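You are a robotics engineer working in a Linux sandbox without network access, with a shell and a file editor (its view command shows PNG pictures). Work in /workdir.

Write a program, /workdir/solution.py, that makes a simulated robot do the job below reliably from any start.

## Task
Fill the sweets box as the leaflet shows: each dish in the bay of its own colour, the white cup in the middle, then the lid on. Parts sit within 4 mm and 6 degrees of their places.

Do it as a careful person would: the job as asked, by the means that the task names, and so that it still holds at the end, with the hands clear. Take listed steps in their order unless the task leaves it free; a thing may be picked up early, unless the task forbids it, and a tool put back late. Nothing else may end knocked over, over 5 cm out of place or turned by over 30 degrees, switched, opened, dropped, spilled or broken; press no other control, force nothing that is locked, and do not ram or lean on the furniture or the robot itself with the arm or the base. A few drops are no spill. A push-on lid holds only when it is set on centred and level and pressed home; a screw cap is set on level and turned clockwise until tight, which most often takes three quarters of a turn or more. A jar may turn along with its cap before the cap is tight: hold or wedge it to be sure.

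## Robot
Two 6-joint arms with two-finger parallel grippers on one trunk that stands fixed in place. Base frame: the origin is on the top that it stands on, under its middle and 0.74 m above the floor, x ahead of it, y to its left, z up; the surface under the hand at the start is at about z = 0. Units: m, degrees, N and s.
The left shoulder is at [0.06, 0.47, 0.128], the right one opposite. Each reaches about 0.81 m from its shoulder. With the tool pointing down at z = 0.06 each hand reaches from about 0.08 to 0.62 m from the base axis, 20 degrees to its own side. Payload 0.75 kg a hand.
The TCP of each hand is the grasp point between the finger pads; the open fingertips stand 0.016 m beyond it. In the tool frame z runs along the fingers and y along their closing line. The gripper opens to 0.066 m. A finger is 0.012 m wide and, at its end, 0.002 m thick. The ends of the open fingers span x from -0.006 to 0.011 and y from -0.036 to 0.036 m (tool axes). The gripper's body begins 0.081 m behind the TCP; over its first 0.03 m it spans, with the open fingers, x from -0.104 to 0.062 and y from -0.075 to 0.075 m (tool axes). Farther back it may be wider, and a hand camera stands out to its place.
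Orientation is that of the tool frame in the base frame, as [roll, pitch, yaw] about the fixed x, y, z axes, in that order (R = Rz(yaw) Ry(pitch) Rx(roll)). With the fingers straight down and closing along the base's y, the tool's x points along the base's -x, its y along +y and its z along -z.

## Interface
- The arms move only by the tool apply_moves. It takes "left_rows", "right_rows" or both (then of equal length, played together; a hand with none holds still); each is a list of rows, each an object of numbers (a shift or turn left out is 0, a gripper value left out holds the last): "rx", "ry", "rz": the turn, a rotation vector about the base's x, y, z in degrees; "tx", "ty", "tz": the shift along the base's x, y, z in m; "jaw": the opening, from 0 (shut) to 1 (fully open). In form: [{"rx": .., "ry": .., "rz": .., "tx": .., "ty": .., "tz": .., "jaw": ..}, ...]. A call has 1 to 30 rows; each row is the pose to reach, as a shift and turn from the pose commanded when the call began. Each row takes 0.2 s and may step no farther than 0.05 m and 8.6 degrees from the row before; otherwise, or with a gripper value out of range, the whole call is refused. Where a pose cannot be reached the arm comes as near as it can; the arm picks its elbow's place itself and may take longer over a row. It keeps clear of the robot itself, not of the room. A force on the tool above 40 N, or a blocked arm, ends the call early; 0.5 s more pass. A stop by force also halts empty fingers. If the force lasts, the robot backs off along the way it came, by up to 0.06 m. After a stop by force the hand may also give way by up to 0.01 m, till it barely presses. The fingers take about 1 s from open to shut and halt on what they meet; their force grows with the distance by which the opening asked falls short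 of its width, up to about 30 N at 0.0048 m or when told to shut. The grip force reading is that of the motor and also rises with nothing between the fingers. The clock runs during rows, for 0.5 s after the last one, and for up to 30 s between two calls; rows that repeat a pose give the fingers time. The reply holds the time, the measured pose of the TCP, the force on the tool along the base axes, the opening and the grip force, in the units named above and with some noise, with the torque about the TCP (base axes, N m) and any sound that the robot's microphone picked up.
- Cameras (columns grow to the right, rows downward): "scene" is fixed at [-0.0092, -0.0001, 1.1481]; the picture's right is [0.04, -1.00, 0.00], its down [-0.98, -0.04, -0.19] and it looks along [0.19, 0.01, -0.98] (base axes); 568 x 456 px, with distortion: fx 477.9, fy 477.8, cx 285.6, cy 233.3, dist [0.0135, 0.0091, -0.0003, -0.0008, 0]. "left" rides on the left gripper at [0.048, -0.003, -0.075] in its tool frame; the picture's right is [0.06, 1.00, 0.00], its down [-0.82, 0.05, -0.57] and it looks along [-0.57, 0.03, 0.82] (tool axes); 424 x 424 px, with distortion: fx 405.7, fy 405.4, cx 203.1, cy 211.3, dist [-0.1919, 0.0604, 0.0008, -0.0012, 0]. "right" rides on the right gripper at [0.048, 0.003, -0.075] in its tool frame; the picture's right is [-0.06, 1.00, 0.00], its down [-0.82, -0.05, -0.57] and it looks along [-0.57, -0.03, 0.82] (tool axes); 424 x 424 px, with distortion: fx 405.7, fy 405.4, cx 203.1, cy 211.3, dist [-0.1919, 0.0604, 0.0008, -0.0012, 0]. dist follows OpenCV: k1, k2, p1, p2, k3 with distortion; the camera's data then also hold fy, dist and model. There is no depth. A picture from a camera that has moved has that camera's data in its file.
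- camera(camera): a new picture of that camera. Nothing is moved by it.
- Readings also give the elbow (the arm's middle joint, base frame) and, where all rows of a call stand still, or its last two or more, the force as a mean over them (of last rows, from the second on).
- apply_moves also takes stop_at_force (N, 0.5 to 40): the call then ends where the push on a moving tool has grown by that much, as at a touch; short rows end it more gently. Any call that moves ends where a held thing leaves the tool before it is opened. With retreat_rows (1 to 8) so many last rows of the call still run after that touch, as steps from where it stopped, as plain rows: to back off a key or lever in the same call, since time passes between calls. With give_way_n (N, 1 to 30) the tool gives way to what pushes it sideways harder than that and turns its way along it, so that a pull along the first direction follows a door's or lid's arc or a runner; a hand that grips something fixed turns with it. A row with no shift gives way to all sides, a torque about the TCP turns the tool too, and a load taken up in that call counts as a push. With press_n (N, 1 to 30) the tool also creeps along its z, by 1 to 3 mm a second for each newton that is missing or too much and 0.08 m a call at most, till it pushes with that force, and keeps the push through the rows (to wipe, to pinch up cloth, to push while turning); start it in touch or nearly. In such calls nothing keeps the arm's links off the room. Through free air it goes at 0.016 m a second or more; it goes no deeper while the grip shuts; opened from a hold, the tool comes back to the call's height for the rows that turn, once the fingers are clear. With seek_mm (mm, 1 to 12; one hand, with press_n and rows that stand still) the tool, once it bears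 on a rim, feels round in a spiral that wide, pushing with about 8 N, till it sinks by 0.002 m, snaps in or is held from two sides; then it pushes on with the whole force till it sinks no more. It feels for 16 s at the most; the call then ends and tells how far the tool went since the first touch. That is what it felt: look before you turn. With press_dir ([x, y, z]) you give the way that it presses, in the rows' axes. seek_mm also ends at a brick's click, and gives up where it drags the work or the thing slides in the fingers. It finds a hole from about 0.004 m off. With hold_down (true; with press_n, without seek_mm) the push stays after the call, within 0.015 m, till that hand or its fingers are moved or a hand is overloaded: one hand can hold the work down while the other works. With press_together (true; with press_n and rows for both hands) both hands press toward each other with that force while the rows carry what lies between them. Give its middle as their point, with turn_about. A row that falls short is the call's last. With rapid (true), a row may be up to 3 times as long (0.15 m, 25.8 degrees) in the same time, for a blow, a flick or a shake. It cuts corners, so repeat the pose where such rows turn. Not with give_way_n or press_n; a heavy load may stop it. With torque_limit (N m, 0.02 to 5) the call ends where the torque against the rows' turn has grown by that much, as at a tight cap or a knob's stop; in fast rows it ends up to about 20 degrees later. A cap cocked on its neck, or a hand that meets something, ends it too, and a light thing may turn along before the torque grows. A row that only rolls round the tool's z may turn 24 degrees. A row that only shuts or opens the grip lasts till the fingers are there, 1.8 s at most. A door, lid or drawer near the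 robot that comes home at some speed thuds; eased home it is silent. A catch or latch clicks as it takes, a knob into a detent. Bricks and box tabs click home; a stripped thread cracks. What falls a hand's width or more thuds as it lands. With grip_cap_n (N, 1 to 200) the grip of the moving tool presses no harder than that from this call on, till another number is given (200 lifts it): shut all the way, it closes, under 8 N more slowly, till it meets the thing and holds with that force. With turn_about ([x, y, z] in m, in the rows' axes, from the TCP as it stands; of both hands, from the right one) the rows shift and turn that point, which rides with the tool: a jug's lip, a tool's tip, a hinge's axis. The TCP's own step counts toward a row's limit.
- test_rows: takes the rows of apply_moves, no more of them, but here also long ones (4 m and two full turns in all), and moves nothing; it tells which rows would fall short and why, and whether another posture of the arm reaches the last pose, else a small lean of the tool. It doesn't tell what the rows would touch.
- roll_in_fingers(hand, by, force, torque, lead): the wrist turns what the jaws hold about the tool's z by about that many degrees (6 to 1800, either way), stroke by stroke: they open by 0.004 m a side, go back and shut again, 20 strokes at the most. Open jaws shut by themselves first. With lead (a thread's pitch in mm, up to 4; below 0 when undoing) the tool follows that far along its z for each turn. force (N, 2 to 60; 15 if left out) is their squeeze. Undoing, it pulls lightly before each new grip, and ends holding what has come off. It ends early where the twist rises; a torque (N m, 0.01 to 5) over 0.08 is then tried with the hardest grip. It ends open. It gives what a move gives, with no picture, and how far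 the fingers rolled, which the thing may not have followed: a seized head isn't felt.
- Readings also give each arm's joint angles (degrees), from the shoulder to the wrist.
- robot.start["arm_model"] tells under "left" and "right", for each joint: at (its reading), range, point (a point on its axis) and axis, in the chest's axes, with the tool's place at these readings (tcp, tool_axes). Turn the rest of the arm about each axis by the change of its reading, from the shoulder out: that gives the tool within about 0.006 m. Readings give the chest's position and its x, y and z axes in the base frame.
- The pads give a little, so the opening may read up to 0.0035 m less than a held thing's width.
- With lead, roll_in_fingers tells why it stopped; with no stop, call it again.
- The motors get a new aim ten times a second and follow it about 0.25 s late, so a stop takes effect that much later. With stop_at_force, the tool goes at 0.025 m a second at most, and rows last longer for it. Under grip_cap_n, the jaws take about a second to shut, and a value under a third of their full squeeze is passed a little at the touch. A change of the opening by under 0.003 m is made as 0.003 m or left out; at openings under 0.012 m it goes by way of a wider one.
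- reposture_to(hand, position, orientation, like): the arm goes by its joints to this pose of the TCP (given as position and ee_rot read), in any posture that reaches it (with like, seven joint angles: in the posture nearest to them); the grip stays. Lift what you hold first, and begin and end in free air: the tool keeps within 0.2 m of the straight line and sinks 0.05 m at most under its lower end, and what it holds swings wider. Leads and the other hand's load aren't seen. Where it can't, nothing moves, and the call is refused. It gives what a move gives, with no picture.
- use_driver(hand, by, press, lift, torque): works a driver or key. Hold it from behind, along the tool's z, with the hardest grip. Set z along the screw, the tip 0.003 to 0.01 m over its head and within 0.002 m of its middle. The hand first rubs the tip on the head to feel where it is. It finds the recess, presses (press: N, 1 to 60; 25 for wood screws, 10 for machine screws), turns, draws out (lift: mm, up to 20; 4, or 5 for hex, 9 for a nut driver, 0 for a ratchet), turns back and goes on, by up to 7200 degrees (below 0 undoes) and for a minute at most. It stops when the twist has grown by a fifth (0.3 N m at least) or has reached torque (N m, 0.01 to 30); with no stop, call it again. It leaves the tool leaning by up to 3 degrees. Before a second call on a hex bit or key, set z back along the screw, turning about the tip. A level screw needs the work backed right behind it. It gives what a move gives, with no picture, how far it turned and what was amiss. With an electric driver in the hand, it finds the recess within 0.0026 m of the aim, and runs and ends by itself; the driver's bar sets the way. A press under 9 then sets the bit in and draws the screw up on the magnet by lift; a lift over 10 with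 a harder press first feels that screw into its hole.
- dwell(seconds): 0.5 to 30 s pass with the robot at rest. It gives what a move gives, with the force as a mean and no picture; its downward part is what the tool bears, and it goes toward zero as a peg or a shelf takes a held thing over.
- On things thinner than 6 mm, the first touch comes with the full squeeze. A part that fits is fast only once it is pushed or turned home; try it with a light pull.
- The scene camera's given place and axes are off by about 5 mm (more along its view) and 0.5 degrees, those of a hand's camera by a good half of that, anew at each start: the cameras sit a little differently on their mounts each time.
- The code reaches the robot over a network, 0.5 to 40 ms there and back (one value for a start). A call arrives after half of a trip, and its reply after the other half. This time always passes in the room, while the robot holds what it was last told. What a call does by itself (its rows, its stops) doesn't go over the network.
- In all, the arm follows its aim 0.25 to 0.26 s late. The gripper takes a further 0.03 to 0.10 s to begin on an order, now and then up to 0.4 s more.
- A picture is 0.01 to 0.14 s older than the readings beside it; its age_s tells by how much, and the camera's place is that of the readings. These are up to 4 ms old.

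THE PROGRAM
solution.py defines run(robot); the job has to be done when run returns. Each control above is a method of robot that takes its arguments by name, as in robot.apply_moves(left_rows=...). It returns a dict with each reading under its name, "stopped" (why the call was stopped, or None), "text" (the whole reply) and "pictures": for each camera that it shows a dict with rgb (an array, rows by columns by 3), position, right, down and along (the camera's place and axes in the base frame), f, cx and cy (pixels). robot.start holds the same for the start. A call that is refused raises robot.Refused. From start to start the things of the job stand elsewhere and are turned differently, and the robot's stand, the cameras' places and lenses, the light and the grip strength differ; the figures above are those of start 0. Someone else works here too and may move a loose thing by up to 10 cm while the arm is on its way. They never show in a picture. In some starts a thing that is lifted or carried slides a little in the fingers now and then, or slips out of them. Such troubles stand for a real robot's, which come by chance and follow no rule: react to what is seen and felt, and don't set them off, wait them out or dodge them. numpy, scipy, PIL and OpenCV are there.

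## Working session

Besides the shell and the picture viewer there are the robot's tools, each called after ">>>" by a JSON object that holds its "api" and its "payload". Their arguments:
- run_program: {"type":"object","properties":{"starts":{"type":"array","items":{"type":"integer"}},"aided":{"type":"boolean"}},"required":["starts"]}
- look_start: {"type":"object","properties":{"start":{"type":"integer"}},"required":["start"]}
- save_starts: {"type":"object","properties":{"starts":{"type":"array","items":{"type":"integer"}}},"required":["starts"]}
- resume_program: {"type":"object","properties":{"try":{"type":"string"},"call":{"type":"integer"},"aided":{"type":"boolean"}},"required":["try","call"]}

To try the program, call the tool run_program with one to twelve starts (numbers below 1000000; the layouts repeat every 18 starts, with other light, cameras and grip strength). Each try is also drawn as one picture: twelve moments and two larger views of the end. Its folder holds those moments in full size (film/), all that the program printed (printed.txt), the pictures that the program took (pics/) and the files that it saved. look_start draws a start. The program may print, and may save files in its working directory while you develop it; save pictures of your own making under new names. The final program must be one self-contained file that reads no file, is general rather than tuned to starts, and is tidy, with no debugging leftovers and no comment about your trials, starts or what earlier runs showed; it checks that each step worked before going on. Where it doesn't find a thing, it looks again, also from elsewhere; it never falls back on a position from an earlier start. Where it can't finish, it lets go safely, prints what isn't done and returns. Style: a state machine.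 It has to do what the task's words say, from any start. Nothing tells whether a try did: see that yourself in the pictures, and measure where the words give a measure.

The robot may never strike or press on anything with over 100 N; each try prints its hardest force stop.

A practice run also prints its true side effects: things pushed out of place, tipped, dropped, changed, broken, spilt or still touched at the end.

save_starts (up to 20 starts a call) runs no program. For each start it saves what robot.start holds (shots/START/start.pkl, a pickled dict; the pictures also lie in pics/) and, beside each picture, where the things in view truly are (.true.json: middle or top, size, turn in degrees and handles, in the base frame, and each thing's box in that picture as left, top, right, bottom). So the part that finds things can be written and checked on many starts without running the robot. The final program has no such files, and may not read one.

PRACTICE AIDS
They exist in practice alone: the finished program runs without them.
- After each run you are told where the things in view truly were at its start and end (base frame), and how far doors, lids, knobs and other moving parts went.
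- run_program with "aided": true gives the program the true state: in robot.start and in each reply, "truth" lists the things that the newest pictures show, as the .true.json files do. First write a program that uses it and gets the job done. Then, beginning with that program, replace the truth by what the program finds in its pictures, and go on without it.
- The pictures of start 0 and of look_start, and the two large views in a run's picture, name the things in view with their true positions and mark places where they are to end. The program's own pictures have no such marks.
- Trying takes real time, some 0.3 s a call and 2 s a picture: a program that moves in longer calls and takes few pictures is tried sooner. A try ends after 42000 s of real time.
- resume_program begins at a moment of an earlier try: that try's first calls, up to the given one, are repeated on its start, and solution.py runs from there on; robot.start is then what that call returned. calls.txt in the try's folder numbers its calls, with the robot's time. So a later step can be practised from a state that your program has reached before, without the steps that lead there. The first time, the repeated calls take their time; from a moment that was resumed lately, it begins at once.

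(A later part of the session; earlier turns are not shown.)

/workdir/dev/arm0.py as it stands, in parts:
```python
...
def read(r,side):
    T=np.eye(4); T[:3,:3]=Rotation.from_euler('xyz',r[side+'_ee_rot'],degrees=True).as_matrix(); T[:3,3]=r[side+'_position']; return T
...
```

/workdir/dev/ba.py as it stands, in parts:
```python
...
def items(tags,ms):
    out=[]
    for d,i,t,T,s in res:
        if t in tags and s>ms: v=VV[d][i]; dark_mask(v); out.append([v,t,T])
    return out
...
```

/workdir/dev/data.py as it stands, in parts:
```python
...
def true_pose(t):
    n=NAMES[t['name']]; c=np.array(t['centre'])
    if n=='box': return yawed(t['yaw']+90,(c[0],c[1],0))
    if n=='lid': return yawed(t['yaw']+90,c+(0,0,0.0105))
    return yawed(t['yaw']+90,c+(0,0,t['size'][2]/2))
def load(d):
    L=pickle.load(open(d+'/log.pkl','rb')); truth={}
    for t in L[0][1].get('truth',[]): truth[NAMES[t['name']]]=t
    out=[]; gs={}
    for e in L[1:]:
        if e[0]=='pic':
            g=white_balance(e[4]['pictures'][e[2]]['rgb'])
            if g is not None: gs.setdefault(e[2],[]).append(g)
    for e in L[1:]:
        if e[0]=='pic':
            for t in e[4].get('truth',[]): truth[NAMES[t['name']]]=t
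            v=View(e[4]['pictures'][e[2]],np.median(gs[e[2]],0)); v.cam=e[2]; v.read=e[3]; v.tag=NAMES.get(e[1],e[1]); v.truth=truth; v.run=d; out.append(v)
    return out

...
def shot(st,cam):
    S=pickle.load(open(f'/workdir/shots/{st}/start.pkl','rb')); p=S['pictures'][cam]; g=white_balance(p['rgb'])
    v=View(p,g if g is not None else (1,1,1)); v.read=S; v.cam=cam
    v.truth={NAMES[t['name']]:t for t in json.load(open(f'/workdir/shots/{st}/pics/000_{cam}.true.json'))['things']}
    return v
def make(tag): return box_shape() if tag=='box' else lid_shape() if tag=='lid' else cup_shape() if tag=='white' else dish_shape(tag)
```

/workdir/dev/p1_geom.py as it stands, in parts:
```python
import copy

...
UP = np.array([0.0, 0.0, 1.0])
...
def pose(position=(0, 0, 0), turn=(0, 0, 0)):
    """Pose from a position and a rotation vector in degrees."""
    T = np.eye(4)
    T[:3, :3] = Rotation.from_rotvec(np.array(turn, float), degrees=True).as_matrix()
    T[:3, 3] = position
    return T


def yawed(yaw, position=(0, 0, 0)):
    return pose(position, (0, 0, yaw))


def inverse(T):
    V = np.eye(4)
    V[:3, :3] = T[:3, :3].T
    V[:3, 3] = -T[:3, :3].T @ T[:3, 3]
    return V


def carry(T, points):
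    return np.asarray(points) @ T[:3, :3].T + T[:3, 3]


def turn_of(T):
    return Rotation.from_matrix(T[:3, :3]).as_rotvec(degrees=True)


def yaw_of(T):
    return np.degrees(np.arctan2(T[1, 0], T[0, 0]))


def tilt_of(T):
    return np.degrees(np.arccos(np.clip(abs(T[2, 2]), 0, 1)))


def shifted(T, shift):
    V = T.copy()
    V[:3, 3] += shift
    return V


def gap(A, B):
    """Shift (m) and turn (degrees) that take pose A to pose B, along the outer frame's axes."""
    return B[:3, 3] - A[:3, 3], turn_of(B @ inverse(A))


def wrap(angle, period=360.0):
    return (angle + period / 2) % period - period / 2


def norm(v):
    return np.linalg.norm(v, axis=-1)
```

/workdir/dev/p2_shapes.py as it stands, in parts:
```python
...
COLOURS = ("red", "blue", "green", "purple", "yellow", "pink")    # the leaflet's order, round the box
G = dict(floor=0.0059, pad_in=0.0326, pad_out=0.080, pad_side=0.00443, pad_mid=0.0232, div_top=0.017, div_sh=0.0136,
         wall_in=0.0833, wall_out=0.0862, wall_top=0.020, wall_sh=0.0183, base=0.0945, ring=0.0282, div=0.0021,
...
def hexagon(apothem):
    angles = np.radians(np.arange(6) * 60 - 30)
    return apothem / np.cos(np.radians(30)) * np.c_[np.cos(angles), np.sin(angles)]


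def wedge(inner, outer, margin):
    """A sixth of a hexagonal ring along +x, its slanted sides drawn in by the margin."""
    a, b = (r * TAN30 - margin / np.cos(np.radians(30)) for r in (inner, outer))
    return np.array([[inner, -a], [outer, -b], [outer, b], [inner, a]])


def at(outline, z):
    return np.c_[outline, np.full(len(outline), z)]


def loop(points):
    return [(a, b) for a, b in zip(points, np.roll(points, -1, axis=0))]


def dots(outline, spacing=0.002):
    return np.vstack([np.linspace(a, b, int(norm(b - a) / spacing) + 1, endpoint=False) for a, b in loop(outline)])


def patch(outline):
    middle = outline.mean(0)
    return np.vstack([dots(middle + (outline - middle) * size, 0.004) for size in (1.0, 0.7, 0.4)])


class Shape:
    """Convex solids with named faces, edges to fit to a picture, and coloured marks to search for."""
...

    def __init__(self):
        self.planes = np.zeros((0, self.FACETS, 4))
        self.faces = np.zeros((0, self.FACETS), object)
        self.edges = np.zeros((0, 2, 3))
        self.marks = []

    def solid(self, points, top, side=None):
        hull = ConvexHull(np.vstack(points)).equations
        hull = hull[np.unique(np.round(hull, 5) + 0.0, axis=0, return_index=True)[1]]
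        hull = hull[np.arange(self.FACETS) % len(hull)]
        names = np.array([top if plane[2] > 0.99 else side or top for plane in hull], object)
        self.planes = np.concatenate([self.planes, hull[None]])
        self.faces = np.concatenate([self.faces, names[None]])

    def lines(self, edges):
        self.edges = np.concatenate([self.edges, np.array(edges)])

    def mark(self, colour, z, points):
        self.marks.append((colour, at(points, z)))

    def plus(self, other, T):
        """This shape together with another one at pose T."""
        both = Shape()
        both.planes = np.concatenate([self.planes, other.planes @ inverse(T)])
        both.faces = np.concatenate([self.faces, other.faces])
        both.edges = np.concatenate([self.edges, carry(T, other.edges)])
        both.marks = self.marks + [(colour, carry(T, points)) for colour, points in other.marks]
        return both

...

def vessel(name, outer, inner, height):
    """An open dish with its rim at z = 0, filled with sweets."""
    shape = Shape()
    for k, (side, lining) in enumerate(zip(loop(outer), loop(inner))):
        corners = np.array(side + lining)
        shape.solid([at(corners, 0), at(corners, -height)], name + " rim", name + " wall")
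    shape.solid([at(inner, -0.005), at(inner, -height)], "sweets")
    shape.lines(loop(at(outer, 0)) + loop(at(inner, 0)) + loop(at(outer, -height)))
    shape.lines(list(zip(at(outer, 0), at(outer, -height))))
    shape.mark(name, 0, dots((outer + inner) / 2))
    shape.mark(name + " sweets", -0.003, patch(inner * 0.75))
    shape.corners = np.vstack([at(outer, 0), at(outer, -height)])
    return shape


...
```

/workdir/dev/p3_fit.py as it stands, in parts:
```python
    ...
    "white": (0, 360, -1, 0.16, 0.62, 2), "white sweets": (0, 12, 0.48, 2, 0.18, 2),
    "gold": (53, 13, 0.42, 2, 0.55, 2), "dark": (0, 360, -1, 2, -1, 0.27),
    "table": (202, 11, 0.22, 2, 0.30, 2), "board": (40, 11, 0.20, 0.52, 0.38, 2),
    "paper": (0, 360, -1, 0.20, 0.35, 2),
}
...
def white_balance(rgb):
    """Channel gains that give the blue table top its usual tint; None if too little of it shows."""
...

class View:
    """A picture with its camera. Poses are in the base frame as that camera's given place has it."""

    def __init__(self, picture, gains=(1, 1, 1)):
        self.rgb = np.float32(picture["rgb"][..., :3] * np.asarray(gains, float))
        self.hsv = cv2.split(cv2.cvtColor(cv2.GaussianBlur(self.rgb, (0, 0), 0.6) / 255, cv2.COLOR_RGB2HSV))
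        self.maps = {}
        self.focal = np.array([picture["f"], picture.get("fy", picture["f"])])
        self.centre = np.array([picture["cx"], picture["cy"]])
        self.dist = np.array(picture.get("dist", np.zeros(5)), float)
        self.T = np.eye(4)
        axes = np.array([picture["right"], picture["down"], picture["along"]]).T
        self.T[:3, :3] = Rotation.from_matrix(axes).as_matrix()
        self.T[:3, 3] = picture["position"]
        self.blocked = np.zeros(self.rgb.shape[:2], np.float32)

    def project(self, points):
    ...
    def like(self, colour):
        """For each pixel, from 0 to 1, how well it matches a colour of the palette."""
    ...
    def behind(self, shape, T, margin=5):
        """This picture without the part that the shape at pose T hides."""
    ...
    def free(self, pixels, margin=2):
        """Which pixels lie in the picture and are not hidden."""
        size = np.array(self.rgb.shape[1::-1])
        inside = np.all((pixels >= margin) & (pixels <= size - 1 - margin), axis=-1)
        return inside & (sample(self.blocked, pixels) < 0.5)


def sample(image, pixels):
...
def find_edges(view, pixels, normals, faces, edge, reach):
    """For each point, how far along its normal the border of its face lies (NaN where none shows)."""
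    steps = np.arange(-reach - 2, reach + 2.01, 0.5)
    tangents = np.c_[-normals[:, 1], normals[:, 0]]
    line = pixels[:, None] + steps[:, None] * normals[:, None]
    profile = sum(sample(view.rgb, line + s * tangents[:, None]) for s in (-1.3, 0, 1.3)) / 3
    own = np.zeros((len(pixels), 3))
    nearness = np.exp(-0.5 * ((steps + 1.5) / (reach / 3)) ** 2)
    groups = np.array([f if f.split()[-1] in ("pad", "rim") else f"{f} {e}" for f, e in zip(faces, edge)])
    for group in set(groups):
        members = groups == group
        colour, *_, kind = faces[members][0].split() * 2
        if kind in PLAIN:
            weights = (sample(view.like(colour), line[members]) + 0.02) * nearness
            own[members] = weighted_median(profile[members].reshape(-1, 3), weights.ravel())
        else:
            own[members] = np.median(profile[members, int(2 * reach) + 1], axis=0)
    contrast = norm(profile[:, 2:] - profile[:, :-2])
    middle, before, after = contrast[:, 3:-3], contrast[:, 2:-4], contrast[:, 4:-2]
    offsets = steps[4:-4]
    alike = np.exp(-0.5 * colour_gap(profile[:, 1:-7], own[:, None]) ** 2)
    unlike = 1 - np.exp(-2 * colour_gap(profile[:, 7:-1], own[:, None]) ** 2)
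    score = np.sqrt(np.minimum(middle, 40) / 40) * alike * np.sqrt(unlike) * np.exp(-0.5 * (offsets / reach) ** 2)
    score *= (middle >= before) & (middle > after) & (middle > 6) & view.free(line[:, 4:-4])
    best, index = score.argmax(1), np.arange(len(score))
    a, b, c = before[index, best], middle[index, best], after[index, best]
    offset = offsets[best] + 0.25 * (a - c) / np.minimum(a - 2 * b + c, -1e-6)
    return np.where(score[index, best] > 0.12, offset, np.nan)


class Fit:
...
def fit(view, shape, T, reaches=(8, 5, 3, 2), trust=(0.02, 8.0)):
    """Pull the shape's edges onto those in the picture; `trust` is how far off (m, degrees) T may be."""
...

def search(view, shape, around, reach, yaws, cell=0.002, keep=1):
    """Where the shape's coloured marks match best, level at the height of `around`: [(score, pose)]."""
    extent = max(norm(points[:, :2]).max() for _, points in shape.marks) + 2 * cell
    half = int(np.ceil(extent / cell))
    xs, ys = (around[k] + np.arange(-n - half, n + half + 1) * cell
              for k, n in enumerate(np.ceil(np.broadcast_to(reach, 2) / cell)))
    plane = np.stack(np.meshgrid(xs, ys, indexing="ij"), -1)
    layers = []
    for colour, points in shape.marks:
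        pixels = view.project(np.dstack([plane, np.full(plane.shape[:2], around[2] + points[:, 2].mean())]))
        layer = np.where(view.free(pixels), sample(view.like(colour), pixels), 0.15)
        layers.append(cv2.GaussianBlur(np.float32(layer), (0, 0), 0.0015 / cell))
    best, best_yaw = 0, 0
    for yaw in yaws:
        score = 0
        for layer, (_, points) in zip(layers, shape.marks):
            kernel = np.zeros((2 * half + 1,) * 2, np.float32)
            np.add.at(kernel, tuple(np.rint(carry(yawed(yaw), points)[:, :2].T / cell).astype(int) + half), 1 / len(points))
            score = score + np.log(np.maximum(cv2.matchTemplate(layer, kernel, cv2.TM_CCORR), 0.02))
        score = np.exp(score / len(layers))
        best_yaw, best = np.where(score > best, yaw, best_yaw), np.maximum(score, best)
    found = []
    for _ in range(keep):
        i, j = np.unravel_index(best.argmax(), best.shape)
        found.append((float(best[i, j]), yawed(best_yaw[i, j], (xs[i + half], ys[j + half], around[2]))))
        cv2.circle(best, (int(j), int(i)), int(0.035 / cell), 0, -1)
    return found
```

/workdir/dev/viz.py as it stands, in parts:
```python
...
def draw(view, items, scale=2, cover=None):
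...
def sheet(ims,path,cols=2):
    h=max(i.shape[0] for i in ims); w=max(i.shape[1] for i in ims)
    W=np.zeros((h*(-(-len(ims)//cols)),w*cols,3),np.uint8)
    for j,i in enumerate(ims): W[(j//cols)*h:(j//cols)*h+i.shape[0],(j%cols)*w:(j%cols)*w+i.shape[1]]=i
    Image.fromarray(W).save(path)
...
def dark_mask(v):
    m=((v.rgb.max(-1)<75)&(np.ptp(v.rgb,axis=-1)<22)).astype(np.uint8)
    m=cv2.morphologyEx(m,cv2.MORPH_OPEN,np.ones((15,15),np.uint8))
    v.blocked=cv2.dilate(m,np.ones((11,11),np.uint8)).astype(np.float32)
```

```bash
cd /workdir/dev; cp p2_shapes.py old_p2_shapes.py; python - <<'E'
s=open('p2_shapes.py').read()
head=s[:s.index('G = dict(')]
mid=s[s.index('TAN30 ='):s.index('def vessel(')]
consts='''PARTS = COLOURS + ("white", "lid")
FLOOR, WALL_TOP, BAY_RADIUS = 0.0059, 0.020, 0.0562
DISH_WIDTH, DISH_HEIGHT, CUP_HEIGHT, LID_HEIGHT = 0.051, 0.0286, 0.0415, 0.0505
KNOB_RADIUS, KNOB_HEIGHT = 0.011, 0.0283
FULL_OPENING = 0.066
FINGERTIP = np.array([0.0026, 0.0, 0.016])    # the middle between the fingers' ends, in the tool frame
'''
mid=mid.replace('''    def plus(self, other, T):
        """This shape together with another one at pose T."""
        both = Shape()
''','''    def plus(self, other, T):
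        """This shape together with another one at pose T."""
        both = copy.copy(self)
''').replace('''    def __init__(self):
        self.planes''','''    def __init__(self, corners, period=360):
        self.corners, self.period = np.vstack(corners), period
        self.hull = ConvexHull(self.corners).equations
        self.planes''')
tail='''def vessel(name, outer, inner, height, period):
    """An open dish with its rim at z = 0, filled with sweets."""
    shape = Shape([at(outer, 0), at(outer, -height)], period)
    for side, lining in zip(loop(outer), loop(inner)):
        corners = np.array(side + lining)
        shape.solid([at(corners, 0), at(corners, -height)], name + " rim", name + " wall")
    shape.solid([at(inner, -0.005), at(inner, -height)], "sweets")
    shape.lines(loop(at(outer, 0)) + loop(at(inner, 0)) + loop(at(outer, -height)))
    shape.lines(list(zip(at(outer, 0), at(outer, -height))))
    shape.mark(name, 0, dots((outer + inner) / 2))
    shape.mark(name + " sweets", -0.003, patch(inner * 0.75))
    return shape


def dish_shape(name):
    """A trapezoid with its long side toward +x."""
    near, far = BAY_RADIUS - DISH_WIDTH / 2, BAY_RADIUS + DISH_WIDTH / 2
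    outer, inner = (wedge(near + rim, far - rim, 0.0026 + rim) - (BAY_RADIUS, 0) for rim in (0, 0.0033))
    return vessel(name, outer, inner, DISH_HEIGHT, 360)


def box_shape(filled=()):
    """The box on the table, its red bay toward +x. The pads of filled bays are not searched for."""
    base, ring, wall = hexagon(0.0945), hexagon(0.0282), hexagon(0.08475)
    shape = Shape([at(base, 0), at(wall, WALL_TOP)])
    shape.solid([at(base, 0), at(base, FLOOR)], "lacquer")
    shape.lines(loop(at(base, 0)) + loop(at(base, FLOOR)))

    def pad(name, outline, T):
        face = carry(T, at(outline, FLOOR + 0.0002))
        shape.solid([face, at(face[:, :2], 0.001)], name + " pad")
        shape.lines(loop(face))
        if name not in filled:
            shape.mark(name, FLOOR, patch(face[:, :2]))

    def ridge(name, a, b, half, shoulder, top, T):
        across = np.array([[0, -1], [1, 0]]) @ (b - a) / norm(b - a) * half
        foot = np.array([a - across, b - across, b + across, a + across])
        crest = at(np.array([a, b]), top)
        shape.solid([carry(T, p) for p in (at(foot, FLOOR), at(foot, shoulder), crest)], name)
        shape.lines(carry(T, [crest, at(foot[:2], shoulder), at(foot[2:], shoulder)]))

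    pad("white", hexagon(0.0232), np.eye(4))
    for k, colour in enumerate(COLOURS):
        T = yawed(60 * k)
        pad(colour, wedge(0.0326, 0.080, 0.00443), T)
        ridge("divider", ring[0], ring[1], 0.0021, 0.0136, 0.017, T)
        ridge("divider", ring[0], wall[0], 0.0021, 0.0136, 0.017, T)
        ridge("lacquer", wall[0], wall[1], 0.00145, 0.0183, WALL_TOP, T)
    return shape


def lid_shape():
    """The clear lid with the top of its plate at z = 0: only its band and knob are solid to the eye."""
    outer, inner = hexagon(0.0912), hexagon(0.0865)
    angles = np.radians(np.arange(12) * 30)
    knob = KNOB_RADIUS * np.c_[np.cos(angles), np.sin(angles)]
    face = 0.827 * knob
    shape = Shape([at(outer, 0), at(outer, -LID_HEIGHT), at(hexagon(KNOB_RADIUS), KNOB_HEIGHT)], 60)
    for side, lining in zip(loop(outer), loop(inner)):
        corners = np.array(side + lining)
        shape.solid([at(corners, 0), at(corners, -0.0005)], "gold band")
    shape.solid([at(knob, KNOB_HEIGHT - 0.0024), at(knob, 0.008)], "knob")
    shape.solid([at(face, KNOB_HEIGHT), at(face, 0)], "gold disc", "knob")
    shape.lines(loop(at(outer, 0)) + loop(at(inner, 0)) + loop(at(outer, -0.0005)) + loop(at(face, KNOB_HEIGHT)))
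    shape.mark("gold", 0, dots((outer + inner) / 2))
    shape.mark("gold", 0.7 * KNOB_HEIGHT, patch(0.8 * face))
    shape.mark("clear", 0, dots(hexagon(0.079)))
    return shape


def leaflet_shape():
    """The leaflet's stand; the origin is in the middle of its front foot, x points to its back."""
    half = 0.21
    shape = Shape([[(x, y, z) for y in (-half, half) for x, z in ((0, 0), (0.193, 0), (0.0965, 0.265))]])
    across = np.linspace(-half, half, 60)
    shape.mark("paper", 0.008, np.c_[np.full(60, 0.003), across])
    shape.mark("ground", 0, np.c_[np.full(60, -0.012), across])
    for side in (-1, 1):
        shape.mark("paper", 0.008, np.array([[0.003, side * (half - k * 0.004)] for k in range(1, 6)]))
        shape.mark("ground", 0.008, np.array([[0.003, side * (half + k * 0.004)] for k in range(1, 6)]))
    return shape


def finger(opening, side):
    """The corners of a finger's end and of its root, in the tool frame."""
    def corners(x0, x1, y0, y1, z):
        return np.array([[x, side * (opening / 2 + y), z] for x, y in ((x0, y0), (x1, y0), (x1, y1), (x0, y1))])
    return corners(-0.0023, 0.0076, 0, 0.002, FINGERTIP[2]), corners(-0.0281, 0.0215, 0.0071, 0.0336, -0.055)


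def fingers_shape(opening):
    pair = [finger(opening, side) for side in (1, -1)]
    shape = Shape(pair[0] + pair[1])
    for tip, root in pair:
        shape.solid([tip, root], "dark finger")
        shape.lines([tip[:2], (tip[0], root[0]), (tip[2], root[2])])
    return shape


SHAPES = {colour: dish_shape(colour) for colour in COLOURS}
SHAPES.update(white=vessel("white", hexagon(DISH_WIDTH / 2), hexagon(0.022), CUP_HEIGHT, 60),
              lid=lid_shape(), box=box_shape(), leaflet=leaflet_shape())
HEIGHTS = {name: -shape.corners[:, 2].min() for name, shape in SHAPES.items()}
SEATS = {colour: yawed(60 * k) @ pose((BAY_RADIUS, 0, FLOOR + DISH_HEIGHT)) for k, colour in enumerate(COLOURS)}
SEATS.update(white=pose((0, 0, FLOOR + CUP_HEIGHT)), lid=pose((0, 0, FLOOR + LID_HEIGHT)))
'''
open('p2_shapes.py','w').write(head+consts+mid+tail)
import numpy as np
print('margin', ((0.0562+0.0255)*np.tan(np.radians(30))-0.04417)*np.cos(np.radians(30)))

s=open('p3_fit.py').read()
s=s.replace('''"gold": (53, 13, 0.42, 2, 0.55, 2), "dark": (0, 360, -1, 2, -1, 0.27),
    "table": (202, 11, 0.22, 2, 0.30, 2), "board": (40, 11, 0.20, 0.52, 0.38, 2),
    "paper": (0, 360, -1, 0.20, 0.35, 2),''','''"gold": (51, 16, 0.42, 2, 0.42, 2), "clear": (0, 360, -1, 0.40, 0.20, 2), "dark": (0, 360, -1, 2, -1, 0.27),
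    "table": (202, 11, 0.22, 2, 0.30, 2), "board": (40, 11, 0.20, 0.52, 0.38, 2),
    "paper": (0, 360, -1, 0.17, 0.30, 2), "ground": (0, 360, 0.22, 2, 0.25, 2),''')
s=s.replace('''    score = np.sqrt(np.minimum(middle, 40) / 40) * alike * np.sqrt(unlike) * np.exp(-0.5 * (offsets / reach) ** 2)
''','''    yellowness = np.log((profile[..., :2].mean(-1) + 20) / (profile[..., 2] + 20))
    gilded = np.array([f.startswith("gold") for f in faces])[:, None]
    border = np.where(gilded, np.clip((yellowness[:, 1:-7] - yellowness[:, 7:-1]) / 0.25, 0, 1), alike * np.sqrt(unlike))
    score = np.sqrt(np.minimum(middle, 40) / 40) * border * np.exp(-0.5 * (offsets / reach) ** 2)
''')
open('p3_fit.py','w').write(s)
s=open('data.py').read()
s=s[:s.index('def make(tag)')]+'def make(tag): return SHAPES[tag]\n'
s=s.replace("    if n=='lid'","    if n=='leaflet': return yawed(t['yaw']+90,(c[0],c[1],0))@pose((-0.0965,0,0))\n    if n=='lid'")
open('data.py','w').write(s)
E
cat > t11.py <<'E'
from data import *
import time
for st in range(18):
    v=shot(st,'scene'); t0=time.time()
    sc,T=search(v,SHAPES['leaflet'],(0.55,0,0),(0.2,0.3),range(-9,10,3),cell=0.004)[0]
    Tt=true_pose(v.truth['leaflet'])
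    r=search(v,SHAPES['lid'],(0.33,0,0.058),(0.33,0.55),range(0,60,6),cell=0.003,keep=2)
    print(st,round(sc,2),((T-Tt)[:2,3]*1000).round(),round(yaw_of(T)-yaw_of(Tt)),round(time.time()-t0,2),'lid',round(r[0][0],2),round(r[1][0],2),round(norm((r[0][1]-true_pose(v.truth['lid']))[:2,3])*1000) if 'lid' in v.truth else None)
ims=[]
for st in (1,2,3,4):
    for v in [v for v in load(f'../runs/005_start{st}') if v.tag=='lid']:
        dark_mask(v); s=SHAPES['lid']; Tt=true_pose(v.truth['lid'])
        sc,T=search(v,s,Tt[:3,3],0.08,range(0,60,4),cell=0.002)[0]
        f=fit(v,s,T,reaches=(14,8,5,3,2),trust=(0.02,10))
        print(st,f"sc{sc:.2f} sh{f.share:.2f} n{f.count}",np.degrees(f.T[:2,2]).round(1),((f.T-Tt)[:3,3]*1000).round())
        ims.append(draw(v,[(s,f.T)],1))
sheet([ims[i] for i in (0,3,6,9,1,4,7,10,2,5,8,11)],'/tmp/a.png',4)
E
python t11.py
```

```text
margin 0.0025976579148413396
0 0.94 [-1. -5.] 1 0.16 lid 0.6 0.41 5
1 0.93 [17.  2.] 1 0.15 lid 0.65 0.37 11
2 0.96 [ 15. -10.] 1 0.15 lid 0.51 0.31 17
3 0.91 [ 0. -1.] -1 0.15 lid 0.36 0.35 191
4 0.9 [-8. 13.] -1 0.14 lid 0.5 0.46 127
5 0.82 [22.  9.] 1 0.15 lid 0.5 0.3 23
6 0.84 [6. 3.] 0 0.14 lid 0.63 0.43 5
7 0.87 [23. 27.] 0 0.15 lid 0.51 0.34 32
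8 0.83 [ -7. -75.] -2 0.14 lid 0.27 0.26 364
9 0.81 [10.  5.] 0 0.15 lid 0.51 0.37 14
10 0.9 [-1. -1.] -2 0.14 lid 0.27 0.27 514
11 0.96 [8. 3.] 1 0.15 lid 0.73 0.41 6
12 0.91 [-10.   1.] -2 0.15 lid 0.59 0.38 12
13 0.88 [4. 2.] 1 0.14 lid 0.37 0.35 225
14 1.0 [-5.  3.] 0 0.15 lid 0.4 0.39 175
15 0.72 [150. 273.] -4 0.15 lid 0.7 0.35 3
16 0.82 [18. -2.] 2 0.15 lid 0.41 0.35 18
17 0.94 [-0. -9.] 0 0.14 lid 0.78 0.39 10
1 sc0.60 sh0.98 n272 [ 1.9 -2.9] [  5. -12.   3.]
1 sc0.38 sh0.42 n126 [-12.1   0.9] [ -1.  -9. -15.]
1 sc0.44 sh0.88 n210 [ 2.2 -3.3] [ 3. -3.  0.]
2 sc0.46 sh0.81 n240 [ 2.1 -3.4] [-16.  15.  11.]
2 sc0.51 sh0.61 n206 [ 3.4 -5.6] [-10.   8.  14.]
2 sc0.40 sh0.34 n64 [-2.9 -1.1] [-9. 14. -1.]
3 sc0.68 sh0.82 n208 [-1.3  3.4] [  6. -18.   4.]
3 sc0.49 sh0.49 n135 [  4.4 -11.1] [  3. -24. -13.]
3 sc0.62 sh0.86 n202 [-1.5  2.9] [ 2. -5.  3.]
4 sc0.67 sh0.83 n244 [-2.  -0.6] [ 4.  2. 13.]
4 sc0.62 sh0.47 n142 [-2.  -9.5] [ 4. -7.  2.]
4 sc0.51 sh0.76 n206 [-3.7  1. ] [0. 1. 7.]
```

```bash
cd /workdir/dev; python - <<'E'
s=open('p3_fit.py').read()
s=s.replace('''    """A picture with its camera. Poses are in the base frame as that camera's given place has it."""

    def __init__(self, picture, gains=(1, 1, 1)):''','''    """A picture with its camera at pose T."""

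    def __init__(self, picture, T, gains):''')
s=s.replace('''        self.T = np.eye(4)
        axes = np.array([picture["right"], picture["down"], picture["along"]]).T
        self.T[:3, :3] = Rotation.from_matrix(axes).as_matrix()
        self.T[:3, 3] = picture["position"]
''','''        self.T = T
''')
s=s.replace('''class View:''','''def camera_pose(picture):
    return framed([picture["right"], picture["down"], picture["along"]], picture["position"])


class View:''')
s+='''

def colour_match(view, shape, T):
    """How well the shape's marks show their colours at pose T, from 0 to 1."""
    scores = []
    for colour, points in shape.marks:
        pixels = view.project(carry(T, points))
        pixels = pixels[view.free(pixels)]
        if len(pixels):
            scores.append(max(sample(view.like(colour), pixels).mean(), 0.02))
    return float(np.exp(np.mean(np.log(scores)))) if scores else 0.0


def genuine(view, name, result):
    """Whether a fit shows enough of the thing's edges, and its own colours rather than another dish's."""
    if result.share < 0.62 or result.count < 45:
        return False
    own = colour_match(view, SHAPES[name], result.T)
    rivals = COLOURS if name in COLOURS else ()
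    return own > 0.25 and all(colour_match(view, SHAPES[rival], result.T) <= own for rival in rivals)


def locate(view, name, shape, around, reach):
    """Search for a thing about a point and fit its shape, also from leaning starts; None if it doesn't show."""
    best = Fit(None)
    leans = [(0, 0, 0)] + [carry(yawed(yaw), (6 if name == "lid" else 13, 0, 0)) for yaw in range(0, 360, 60)]
    for score, T in search(view, shape, around, reach, np.arange(0, shape.period, 4 + shape.period / 60), keep=2):
        for lean in leans[:1 if name == "box" else None] if score > 0.25 else ():
            rough = fit(view, shape, T @ pose(turn=lean), (14, 8), (0.02, (1.0, 1.0, 10.0)))
            result = fit(view, shape, rough.T, (8, 5, 3, 2))
            if result.count > best.count and genuine(view, name, result):
                best = result
            if best.share > 0.92:
                return best
    return best if best.count else None
'''
s=s.replace("cell=0.002, keep=1","cell=0.0025, keep=1")
open('p3_fit.py','w').write(s)
s=open('p1_geom.py').read()
s=s.replace('''def yawed(''','''def framed(axes, position):
    """Pose from its x, y and z axes and a position."""
    return pose(position, Rotation.from_matrix(np.transpose(axes)).as_rotvec(degrees=True))


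def yawed(''')
s=s.replace('''def tilt_of(''','''def bearing(v):
    return np.degrees(np.arctan2(v[1], v[0]))


def tilt_of(''').replace("    return np.degrees(np.arctan2(T[1, 0], T[0, 0]))","    return bearing(T[:3, 0])")
open('p1_geom.py','w').write(s)
s=open('data.py').read()
s=s.replace("View(e[4]['pictures'][e[2]],np.median","View(e[4]['pictures'][e[2]],camera_pose(e[4]['pictures'][e[2]]),np.median").replace("v=View(p,g if","v=View(p,camera_pose(p),g if")
open('data.py','w').write(s)
E
cat > t12.py <<'E'
from data import *
import time
ims=[]
for st in (1,2,3,4):
    V=load(f'../runs/005_start{st}'); out=[]
    for v in V[9:]:
        dark_mask(v); Tt=true_pose(v.truth[v.tag]); t0=time.time()
        f=locate(v,v.tag,SHAPES[v.tag],np.r_[Tt[:2,3],{'box':0,'lid':0.058,'white':0.046}.get(v.tag,0.034)],0.15)
        out.append(f"{v.tag[:3]} {f.share:.2f}/{time.time()-t0:.1f}s"+(str(np.degrees(f.T[:2,2]).round()) if v.tag=='lid' else '') if f else v.tag+' NONE')
        for n in PARTS+('box',):
            if n==v.tag: continue
            f=locate(v,n,SHAPES[n],np.r_[Tt[:2,3],{'box':0,'lid':0.058,'white':0.046}.get(n,0.034)],0.15)
            if f and n in v.truth and norm((f.T-true_pose(v.truth[n]))[:2,3])>0.03: out.append(f'FALSE {n} {f.share:.2f}')
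    print(st,' '.join(out))
E
time python t12.py
```

```text
1 red 0.99/0.1s red 0.90/0.5s blu 0.99/0.1s blu 0.93/0.2s gre 0.97/0.1s gre 0.92/0.1s pur 0.99/0.1s pur 0.89/0.5s yel 1.00/0.1s yel 0.91/0.6s pin 0.99/0.1s pin 1.00/0.1s box 0.88/0.4s box 0.97/0.3s box 0.95/0.2s box 0.95/0.3s whi 0.98/0.0s whi 0.95/0.0s lid 0.98/0.1s[ 2. -3.] lid 0.85/0.6s[ 2. -3.] lid 0.88/0.5s[ 2. -3.]
2 red 0.98/0.1s red 0.95/0.1s blu 0.99/0.1s blu 0.93/0.1s gre 0.94/0.1s gre 0.92/0.1s pur 0.98/0.1s pur 0.84/0.5s yel 1.00/0.1s yel 1.00/0.1s pin 0.98/0.1s pin 1.00/0.1s box 0.89/0.4s box 0.95/0.3s box 0.91/0.4s box 0.92/0.2s whi 1.00/0.0s whi 0.99/0.0s lid 0.82/0.6s[ 2. -3.] lid NONE lid NONE
3 red 0.96/0.1s red 0.94/0.1s blu 0.98/0.1s blu 0.91/0.6s gre 0.97/0.1s gre 0.97/0.1s pur 0.98/0.1s pur 0.88/0.4s yel 0.99/0.1s yel 0.89/0.3s pin 0.98/0.1s pin 1.00/0.1s box 0.97/0.2s box 0.97/0.2s box 0.95/0.2s box 0.92/0.2s whi 1.00/0.0s whi 1.00/0.0s lid 0.82/0.5s[-1.  3.] lid 0.92/0.2s[-1.  4.] lid 0.86/0.5s[-2.  3.]
4 red 0.98/0.1s red 0.98/0.1s blu 1.00/0.1s blu 1.00/0.1s gre 0.91/0.2s gre 0.91/0.6s pur 0.97/0.1s pur 0.95/0.1s yel 0.98/0.1s yel 0.97/0.1s pin 0.99/0.1s FALSE red 0.63 pin 1.00/0.1s FALSE red 0.64 box 0.93/0.2s box 0.95/0.3s box 0.94/0.2s box 0.96/0.3s whi 0.99/0.0s whi 1.00/0.0s lid 0.83/0.6s[-2. -1.] lid NONE lid 0.93/0.1s[-2. -0.]
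real	1m42.950s
user	1m42.555s
sys	0m0.580s
```

```bash
cd /workdir/dev; python - <<'E'
s=open('p3_fit.py').read()
s=s.replace('''def genuine(view, name, result):''','''def genuine(view, name, shape, result):''')
s=s.replace('''    if result.share < 0.62 or result.count < 45:
        return False
    own = colour_match(view, SHAPES[name], result.T)''','''    if result.share < (0.6 if name in ("lid", "box") else 0.72) or result.count < 45:
        return False
    own = colour_match(view, shape, result.T)''')
s=s.replace("genuine(view, name, result):\n                best","genuine(view, name, shape, result):\n                best")
s+='''

def track(view, name, shape, T, trust):
    """Fit a thing that should be near pose T, and search about there if it isn't; None if it doesn't show."""
    result = fit(view, shape, fit(view, shape, T, (12, 7), trust).T, (5, 3, 2), trust)
    if result.share > 0.8:
        return result
    other = locate(view, name, shape, T[:3, 3], 0.04)
    if other and other.count > 1.15 * result.count:
        return other
    return result if genuine(view, name, shape, result) else other
'''
open('p3_fit.py','w').write(s)
E
cat > p4_hand.py <<'E'
from p3_fit import *  #DEV
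LOG = []  #DEV

# ---------------------------------------------------------------- the arms

DOWN = np.diag([-1.0, 1.0, -1.0, 1.0])    # the tool pointing down, its camera looking toward +x
WRIST = np.array([0.0, 0.0, -0.2])
REACH = 0.598                             # from shoulder to wrist, the elbow still a little bent
JOINTS = [0, 1, 3, 4, 5, 6]
PLAY = np.array([0.16, 0.5, 0.32, 0.15, 0.15, 0.15])    # degrees by which a moving joint trails its aim
ROW_KEYS = ("tx", "ty", "tz", "rx", "ry", "rz")


class Stopped(Exception):
    """A move ended early."""


class Hand:
    """An arm with its gripper and camera."""

    def __init__(self, robot, side):
        self.robot, self.side, self.reading = robot, side, robot.start
        model = robot.start["arm_model"][side]
        chest = framed(robot.start["chest axes"], robot.start["chest position"])
        self.model_angles = np.array(model["at"])[JOINTS]
        self.pivots = carry(chest, model["point"])[JOINTS]
        self.axes = (np.array(model["axis"]) @ chest[:3, :3].T)[JOINTS]
        self.shoulder = self.pivots[1]
        self.lag = np.zeros(6)
        self.skew = np.zeros(3)    # the true attitude against the reading, in axes that turn with the arm
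        self.mount = inverse(self.read_pose) @ camera_pose(robot.start["pictures"][side])
        self.gains = []

    @property
    def read_pose(self):
        turn = Rotation.from_euler("xyz", self.reading[self.side + "_ee_rot"], degrees=True)
        return pose(self.reading[self.side + "_position"], turn.as_rotvec(degrees=True))

    @property
    def T(self):
        return self.skewed(self.read_pose, 1)

    @property
    def joints(self):
        return np.array(self.reading[self.side + "_joint angles"])[JOINTS]

    @property
    def opening(self):
        return self.reading[self.side + "_width"]

    def arm(self, T):
        return carry(T, WRIST) - self.shoulder

    def skewed(self, T, sign):
        V = pose(turn=sign * carry(yawed(bearing(self.arm(T))), self.skew)) @ T
        V[:3, 3] = T[:3, 3]
        return V

    def jacobian(self):
        T, tcp, columns = np.eye(4), self.read_pose[:3, 3], []
        for pivot, axis, angle in zip(self.pivots, self.axes, self.joints - self.model_angles):
            turn = T[:3, :3] @ axis
            columns.append(np.r_[np.radians(np.cross(turn, tcp - carry(T, pivot))), turn])
            T = T @ pose(pivot, axis * angle) @ pose(-pivot)
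        return np.array(columns).T

    def polar(self, T):
        """A pose as heading and radius from the shoulder, height, yaw against the heading, and lean."""
        offset, yaw = T[:3, 3] - self.shoulder, yaw_of(T @ DOWN)
        lean = turn_of(inverse(yawed(yaw) @ DOWN) @ T)
        return np.r_[bearing(offset), norm(offset[:2]), T[2, 3], wrap(yaw - bearing(offset)), lean]

    def from_polar(self, polar):
        heading, radius, height, yaw, *lean = polar
        return yawed(heading, self.shoulder * (1, 1, 0)) @ yawed(yaw, (radius, 0, height)) @ DOWN @ pose(turn=lean)

    def reachable(self, T):
        """The pose, drawn toward the shoulder as far as the arm's length demands."""
        arm = self.arm(T)
        excess = norm(arm[:2]) - np.sqrt((REACH + 0.004) ** 2 - arm[2] ** 2)
        return shifted(T, -max(excess, 0) * arm * (1, 1, 0) / norm(arm[:2]))

    def arc(self, A, B, shares, pull=0.0):
        """Poses on the way round the shoulder from A to B, drawn in by `pull` in the middle."""
        a, b = self.polar(A), self.polar(B)
        inward = np.eye(7)[1] * pull
        return [self.reachable(self.from_polar(a + (b - a) * t - inward * np.sin(np.pi * t))) for t in shares]

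    def send(self, steps, jaw=None):
        rows = [dict(zip(ROW_KEYS, map(float, step))) for step in steps]
        if jaw is not None:
            rows = [dict(row, jaw=float(np.clip(jaw / FULL_OPENING, 0, 1))) for row in rows]
        self.reading = self.robot.apply_moves(**{self.side + "_rows": rows})
        LOG.append(("move", self.side, rows[-1], len(rows), {k: v for k, v in self.reading.items() if k != "truth"}))  #DEV
        if self.reading["stopped"]:
            raise Stopped(self.reading["stopped"])

    def move(self, goal, pull=0.0, pace=0.03):
        """Go to a pose with a soft start and stop. Short moves also take up the play of the joints."""
        start = self.T
        samples = self.arc(start, goal, np.linspace(0, 1, 9), pull)
        length, turn = np.sum([[norm(part) for part in gap(*pair)] for pair in zip(samples, samples[1:])], axis=0)
        count = int(1.6 * max(length / pace, turn / 8)) + 2
        if count > 30:
            self.move(samples[4], pace=pace)
            return self.move(goal, pace=pace)
        shares = (1 - np.cos(np.linspace(0, np.pi, count + 1)[1:])) / 2
        path = self.arc(start, goal, shares, pull)
        steps = np.array([np.concatenate(gap(self.read_pose, self.skewed(T, -1))) for T in path])
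        jacobian, before, aim = self.jacobian(), self.joints, np.zeros(6)
        if length < 0.08 and turn < 25:
            wanted = np.linalg.lstsq(jacobian, steps[-1], rcond=None)[0]
            slack = np.where(abs(wanted) > 0.03, PLAY * np.sign(wanted) - self.lag, 0)
            steps, aim = steps + jacobian @ slack, wanted + slack
        self.send(steps)
        moved = self.joints - before
        self.lag = np.where(abs(moved) > 0.06, PLAY * np.sign(moved), np.clip(self.lag + aim, -PLAY, PLAY))
        LOG.append(("goal", self.side, start, goal, self.T, moved, aim))  #DEV

    def rise(self, height):
        if self.T[2, 3] < height - 0.008:
            self.move(shifted(self.T, (height - self.T[2, 3]) * UP), pace=0.02)

    def set_jaw(self, opening):
        self.send(np.zeros((2, 6)), opening)

    def look(self):
        """A picture from the hand's camera, without the part that its fingers hide."""
        return self.raw_view().behind(fingers_shape(self.opening), self.T)

    def raw_view(self):
        picture = self.robot.camera(camera=self.side)["pictures"][self.side]
        gains = white_balance(picture["rgb"])
        if gains is not None:
            self.gains.append(gains)
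        view = View(picture, self.T @ self.mount, np.median(self.gains or [np.ones(3)], axis=0))
        view.index = len(LOG)  #DEV
        LOG.append(("pic", self.side, picture, view.T, np.median(self.gains or [np.ones(3)], axis=0), self.T, self.opening))  #DEV
        return view

    def calibrate_mount(self):
        """Find the camera's true place on the gripper from how it sees the fingers."""
        result = fit(self.raw_view(), fingers_shape(self.opening), self.T, (35, 20, 10, 5, 3, 2), (0.004, 0.3))
        note("mount", self.side, round(result.share, 2), result.count, gap(self.T, result.T)[0] * 1000)  #DEV
        if result.share < 0.8:
            return False
        self.mount = inverse(result.T) @ self.T @ self.mount
        return True

    def calibrate_skew(self, first, second):
        """Correct the attitude from two sights (hand's pose, box's pose) of the level, resting box."""
        travel = (second[0] - first[0])[:2, 3]
        seeming = travel - (second[1] - first[1])[:2, 3]
        turn = np.degrees(np.cross((first[1] + second[1])[:3, 2] / 2, UP))
        turn[2] = wrap(bearing(travel) - bearing(seeming))
        note("skew", self.side, turn, norm(seeming) * 1000, norm(travel) * 1000)  #DEV
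        if abs(norm(seeming) - norm(travel)) > 0.008 or norm(turn) > 12:
            return False
        self.skew = self.skew + carry(yawed(-bearing(self.arm(self.T))), turn)
        return True


def note(*items):  #DEV
    text = " ".join(str(np.round(i, 1).tolist()) if isinstance(i, np.ndarray) else f"{i:.2f}" if isinstance(i, float) else str(i) for i in items)  #DEV
    LOG.append(("note", text))  #DEV
E
cat > p5_plan.py <<'E'
from p4_hand import *  #DEV

# ---------------------------------------------------------------- where the hands can go, and how to take a part

GRIP_DEPTH = 0.0095       # of the fingertips under a rim
KNOB_GRIP = 0.011         # of the fingertips over the lid's plate
POLE_RADIUS = 0.03        # the trunk's pole at the origin
IMPOSSIBLE = 1000.0


def hand_points(opening):
    """Points on the fingers and on the gripper's body, with the room that each wants round it."""
    fingers = [tip + (root - tip) * share for tip, root in (finger(opening, 1), finger(opening, -1))
               for share in (0, 0.1, 0.2, 0.35, 0.5, 0.75, 1)]
    body = dots(np.array([[-0.104, -0.035], [-0.02, -0.075], [0.062, -0.075], [0.062, 0.075], [-0.02, 0.075],
                          [-0.104, 0.035]]), 0.04)
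    points = np.vstack(fingers + [at(body, -0.081), at(body, -0.14), at(hexagon(0.04), -0.24)])
    return points, np.where(points[:, 2] < -0.06, 0.012, 0.001)


OPEN_HAND = hand_points(FULL_OPENING)


def grasps(name):
    """The poses of the tool, in the part's frame, that hold it: [(cost, pose)]."""
    height = KNOB_GRIP if name == "lid" else -GRIP_DEPTH
    return [(abs(pitch / 16) ** 2 + abs(roll) / 2,
             yawed(yaw, height * UP) @ DOWN @ pose(turn=(roll, pitch, 0)) @ pose(-FINGERTIP))
            for yaw in range(90, 450, 180 if name in COLOURS else 60)
            for pitch in (0, -8, 8, -16, 16, -24, 24) for roll in (0, -6, 6)]


def seats(name):
    """The part's right poses in the box's frame."""
    return [SEATS[name] @ yawed(yaw) for yaw in range(0, 360, SHAPES[name].period)]


class Plan:
    """Which hand takes a part by which grasp, and to which seat in the box or spot on the table."""

    def __init__(self, cost, hand=None, grasp=None, seat=None, spot=None):
        self.cost, self.hand, self.grasp, self.seat, self.spot = cost, hand, grasp, seat, spot


class Room:
    """What has been seen of the things on the table."""

    def __init__(self):
        self.poses, self.seated, self.overviews = {}, {}, []

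    def box(self, without=None):
        """The box's shape with the dishes that sit in it."""
        inside = {name: T for name, T in self.seated.items() if name not in (without, "lid")}
        shape = box_shape(inside)
        for name, T in inside.items():
            shape = shape.plus(SHAPES[name], T)
        return shape

    def put(self, name, T):
        self.poses[name] = T
        if name == "box":
            self.poses.update({part: T @ seat for part, seat in self.seated.items()})

    def clearance(self, points, ignore=()):
        """For each point, about how far it is from the nearest thing."""
        gaps = norm(points[:, :2]) - POLE_RADIUS
        for name, T in self.poses.items():
            if name not in ignore:
                hull = SHAPES[name].hull @ inverse(T)
                gaps = np.minimum(gaps, (points @ hull[:, :3].T + hull[:, 3]).max(1))
        return gaps

    def room_for(self, T, ignore=()):
        points, margins = OPEN_HAND
        return (self.clearance(carry(T, points), ignore) - margins).min()

    def strain(self, hand, T, ignore=()):
        """How awkward it is for the hand to come down to a pose."""
        stretch = norm(hand.arm(shifted(T, 0.02 * UP)))
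        if not 0.17 < stretch < REACH:
            return IMPOSSIBLE
        roll = abs(wrap(yaw_of(T @ DOWN) - bearing(hand.arm(T))))
        if roll > 155:
            return IMPOSSIBLE
        return (max(stretch - 0.575, 0) / 0.012 + max(roll - 90, 0) / 90
                + (max(0.005 - self.room_for(T, ignore), 0) / 0.004) ** 2)

    def bare(self, points):
        """For each point, how surely it is plain table top."""
        sights = [sample(view.like("table"), pixels) * view.free(pixels)
                  for view in self.overviews for pixels in [view.project(points)]]
        return np.max(sights, axis=0)

    def plan(self, hands, name):
        """The easiest way to seat a part; where no one hand can, to a spot from which the other can go on."""
        inside = ("box", name) + tuple(self.seated)
        picks, places = [], []
        for hand in hands:
            for cost, grasp in grasps(name):
                picks.append(Plan(cost + self.strain(hand, self.poses[name] @ grasp, (name,)), hand, grasp))
                ends = [(self.strain(hand, self.poses["box"] @ seat @ grasp, inside), seat) for seat in seats(name)]
                end, seat = min(ends, key=lambda option: option[0])
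                places.append(Plan(cost + end, hand, grasp, seat))
                places[-1].whole = picks[-1].cost + end
        direct = min(places, key=lambda option: option.whole)
        direct = Plan(direct.whole, direct.hand, direct.grasp, direct.seat)
        if direct.cost < 4:
            return direct
        return min(direct, self.relay(name, picks, places), key=lambda option: option.cost)

    def relay(self, name, picks, places):
        def easiest(options, spot):
            return min(((option.cost + self.strain(option.hand, spot @ option.grasp, (name,)), option)
                        for option in options), key=lambda pair: pair[0])

        picks, places = (sorted(options, key=lambda option: option.cost)[:6] for options in (picks, places))
        footprint = at(patch(hexagon(0.052)), 0)
        best = Plan(IMPOSSIBLE)
        for x, y in itertools.product(np.arange(0.10, 0.5, 0.02), np.arange(-0.18, 0.19, 0.02)):
            room = self.clearance(footprint + (x, y, 0.012), (name,)).min()
            if room < 0.003:
                continue
            base = 3 + max(0.025 - room, 0) / 0.015 + 12 * (1 - self.bare(footprint + (x, y, 0)).mean())
            for yaw in range(0, 360, 30) if base < best.cost else ():
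                spot = yawed(yaw, (x, y, HEIGHTS[name]))
                cost, pick = easiest(picks, spot)
                if base + cost < best.cost:
                    cost += base + easiest(places, spot)[0]
                    if cost < best.cost:
                        best = Plan(cost, pick.hand, pick.grasp, spot=spot)
        return best

    def viewpoint(self, hand, target, distance, yaw=0):
        """A free pose from which the hand's camera has the target between its fingers; None if there is none."""
        sight = carry(hand.mount, distance * np.array([0, -0.14, 1]))
        heading = bearing(target - hand.shoulder)
        for pitch, turn in itertools.product((0, -15, -30), (0, 35, -35, 70, -70, 110, -110)):
            T = yawed(heading + yaw + turn, target) @ DOWN @ pose(turn=(0, pitch, 0)) @ pose(-sight)
            polar = hand.polar(T)
            if norm(hand.arm(T)) < REACH - 0.01 and polar[1] > 0.16 and abs(polar[3]) < 155 and self.room_for(T) > 0.01:
                return T
        return None

    def route(self, hand, goal, height, load=np.zeros((0, 3)), ignore=()):
        """The lowest clear way to a pose: (height, pull toward the shoulder)."""
        points = np.vstack([OPEN_HAND[0], load])
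        ways = []
        for lift, pull in itertools.product((0, 0.03, 0.06), (0, 0.05, 0.1, 0.15)):
            ends = [shifted(T, max(height + lift - T[2, 3], 0) * UP) for T in (hand.T, goal)]
            room = min(self.clearance(carry(T, points), ignore).min()
                       for T in hand.arc(*ends, np.linspace(0.1, 0.9, 14), pull))
            ways.append((min(room, 0.02) - 0.01 * lift - 0.001 * pull, height + lift, pull))
            if room >= 0.02:
                break
        return max(ways)[1:]
E
sed -i 's/^import copy$/import copy\nimport itertools/' p1_geom.py
cat > t13.py <<'E'
from data import *
from p5_plan import *
import time
class R: pass
for st in range(18):
    v=shot(st,'scene'); r=R(); r.start=v.read; hands=[Hand(r,s) for s in ('left','right')]
    room=Room(); room.overviews=[v]
    tr=dict(v.truth)
    for c in ('left','right'): tr.update(shot(st,c).truth)
    for n,t in tr.items():
        if n in SHAPES: room.poses[n]=true_pose(t)
    out=[]; t0=time.time()
    if 'box' not in room.poses: print(st,'no box'); continue
    for n in PARTS:
        if n not in room.poses: out.append(n+'?'); continue
        for k in range(3):
            p=room.plan(hands,n)
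            if p.cost>=IMPOSSIBLE: out.append(n+' IMPOSSIBLE'); break
            lean=turn_of(inverse(yawed(yaw_of(p.grasp@DOWN))@DOWN)@p.grasp)
            out.append(f"{n[:3]}:{p.hand.side[0].upper()}{p.cost:.1f}"+(f"p{lean[1]:.0f}" if abs(lean[1])>1 else '')+(f"r{lean[0]:.0f}" if abs(lean[0])>1 else '')+(f">({p.spot[0,3]:.2f},{p.spot[1,3]:.2f})" if p.spot is not None else ''))
            if p.spot is None: room.seated[n]=p.seat; room.put('box',room.poses['box']); break
            room.poses[n]=p.spot
    print(st,' '.join(out),round(time.time()-t0))
E
python t13.py
```

```text
0 red:L1.0p-16 blu:L0.0 gre:L0.0 pur:L3.0>(0.12,-0.08) pur:R0.0 yel:L1.1p-16 pin:L3.0>(0.12,-0.08) pin:R0.0 whi:R0.0 lid:R0.0 1
1 red:L1.5p-16 blu:L0.2p-8 gre:L0.1 pur:L0.2p-8 yel:L2.7p24 pin:L3.0>(0.12,-0.08) pin:R0.0 whi:R0.4p-8 lid:R0.0 0
2 red:R2.0p-16 blu:L0.3p-8 gre:L0.0 pur:L0.5p-8 yel:L2.4p-24 pin:R1.0p-8 white? lid:R0.0 0
3 red:L2.8p24 blu:L0.2p-8 gre:L0.0 pur:L0.8p-8 yel:L2.8p24 pin:R0.0 whi:R0.0 lid:R0.0 0
4 red:R0.0 blu:L0.5p-8 gre:L0.3p-8 pur:L3.2>(0.12,-0.08) pur:R0.0 yel:L2.7p24 pin:L3.0>(0.10,-0.08) pin:R0.0 whi:R0.0 lid:R0.0 1
5 red:L0.2p-8 blu:L0.0 gre:R1.2p8 pur:L0.6 yel:L1.7p16 pin:L3.0>(0.12,0.06) pin:R0.0 whi:R0.0 lid:R0.0 1
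6 red:L2.5p16 blu:L0.9p8 gre:L0.1 pur:L0.2p-8 yel:L3.1p24 pin:R3.0p24 whi:R0.0 lid:R0.0 0
7 red:L2.2p-24 blu:L0.5p-8 gre:R1.7p8 pur:L0.9p8 yel:L2.2p-16 pin:L3.0>(0.10,-0.08) pin:R0.0 whi:R0.0 lid:R0.0 0
8 red:L2.8p24 blu:R0.0 gre:L0.0 pur:L0.2p-8 yel:L3.0p-24 pin:R3.1>(0.10,-0.10) pin:R0.1 whi:R0.0 lid:R0.0 1
9 red:L0.2p-8 blu:L0.4 gre:R0.6p-8 pur:L0.2 yel:L0.9p-8 pin:L3.0>(0.12,0.08) pin:R0.0 whi:R0.0 lid:R0.0 1
10 red:L3.1p24 blu:L0.2p-8 gre:L0.0 pur:L0.2p-8 yel:L3.0p-24 pin:R0.6 whi:R0.0 lid:R0.0 0
11 red:L3.7p-24 blu:L0.6p-8 gre:L0.0 pur:L0.5p-8 yel:L2.6p-24 pin:R1.7p16 whi:R0.0 lid:R0.0 0
12 red:L2.8p-24 blu:L0.5p-8 gre:L0.3p8 pur:L1.0p-16 yel:L3.0>(0.12,-0.08) yel:R0.0 pin:L3.0>(0.10,-0.08) pin:R0.0 whi:R0.0 lid:R0.0 1
13 red:L0.0 blu:L0.5 gre:L0.0 pur:L0.0 yel:L0.0 pin:L1.2 whi:R0.2p-8 lid:R0.2p-8 0
14 red:L0.3 blu:L0.0 gre:L0.0 pur:L1.0p8 yel:L0.0 pin:L1.7 whi:R1.0p-16 lid:R0.2p-8 0
15 red:L0.2 blu:L0.6 gre:L0.0 pur:L3.2>(0.10,0.10) pur:L0.1 yel:L0.3p-8 pin:L2.1p-8 whi:R0.0 lid:R0.0 1
16 red:L3.0p-24 blu:L0.3p-8 gre:L0.0 pur:R0.7 yel:L3.1p-24 pin:L3.0>(0.10,-0.08) pin:R0.0 whi:R0.0 lid:R0.0 0
17 red:L2.1p-16 blu:L0.2p-8 gre:L0.0 pur:L0.2p-8 yel:L2.8p24 pin:R2.5p-24 whi:R0.0 lid:R0.0 0
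```

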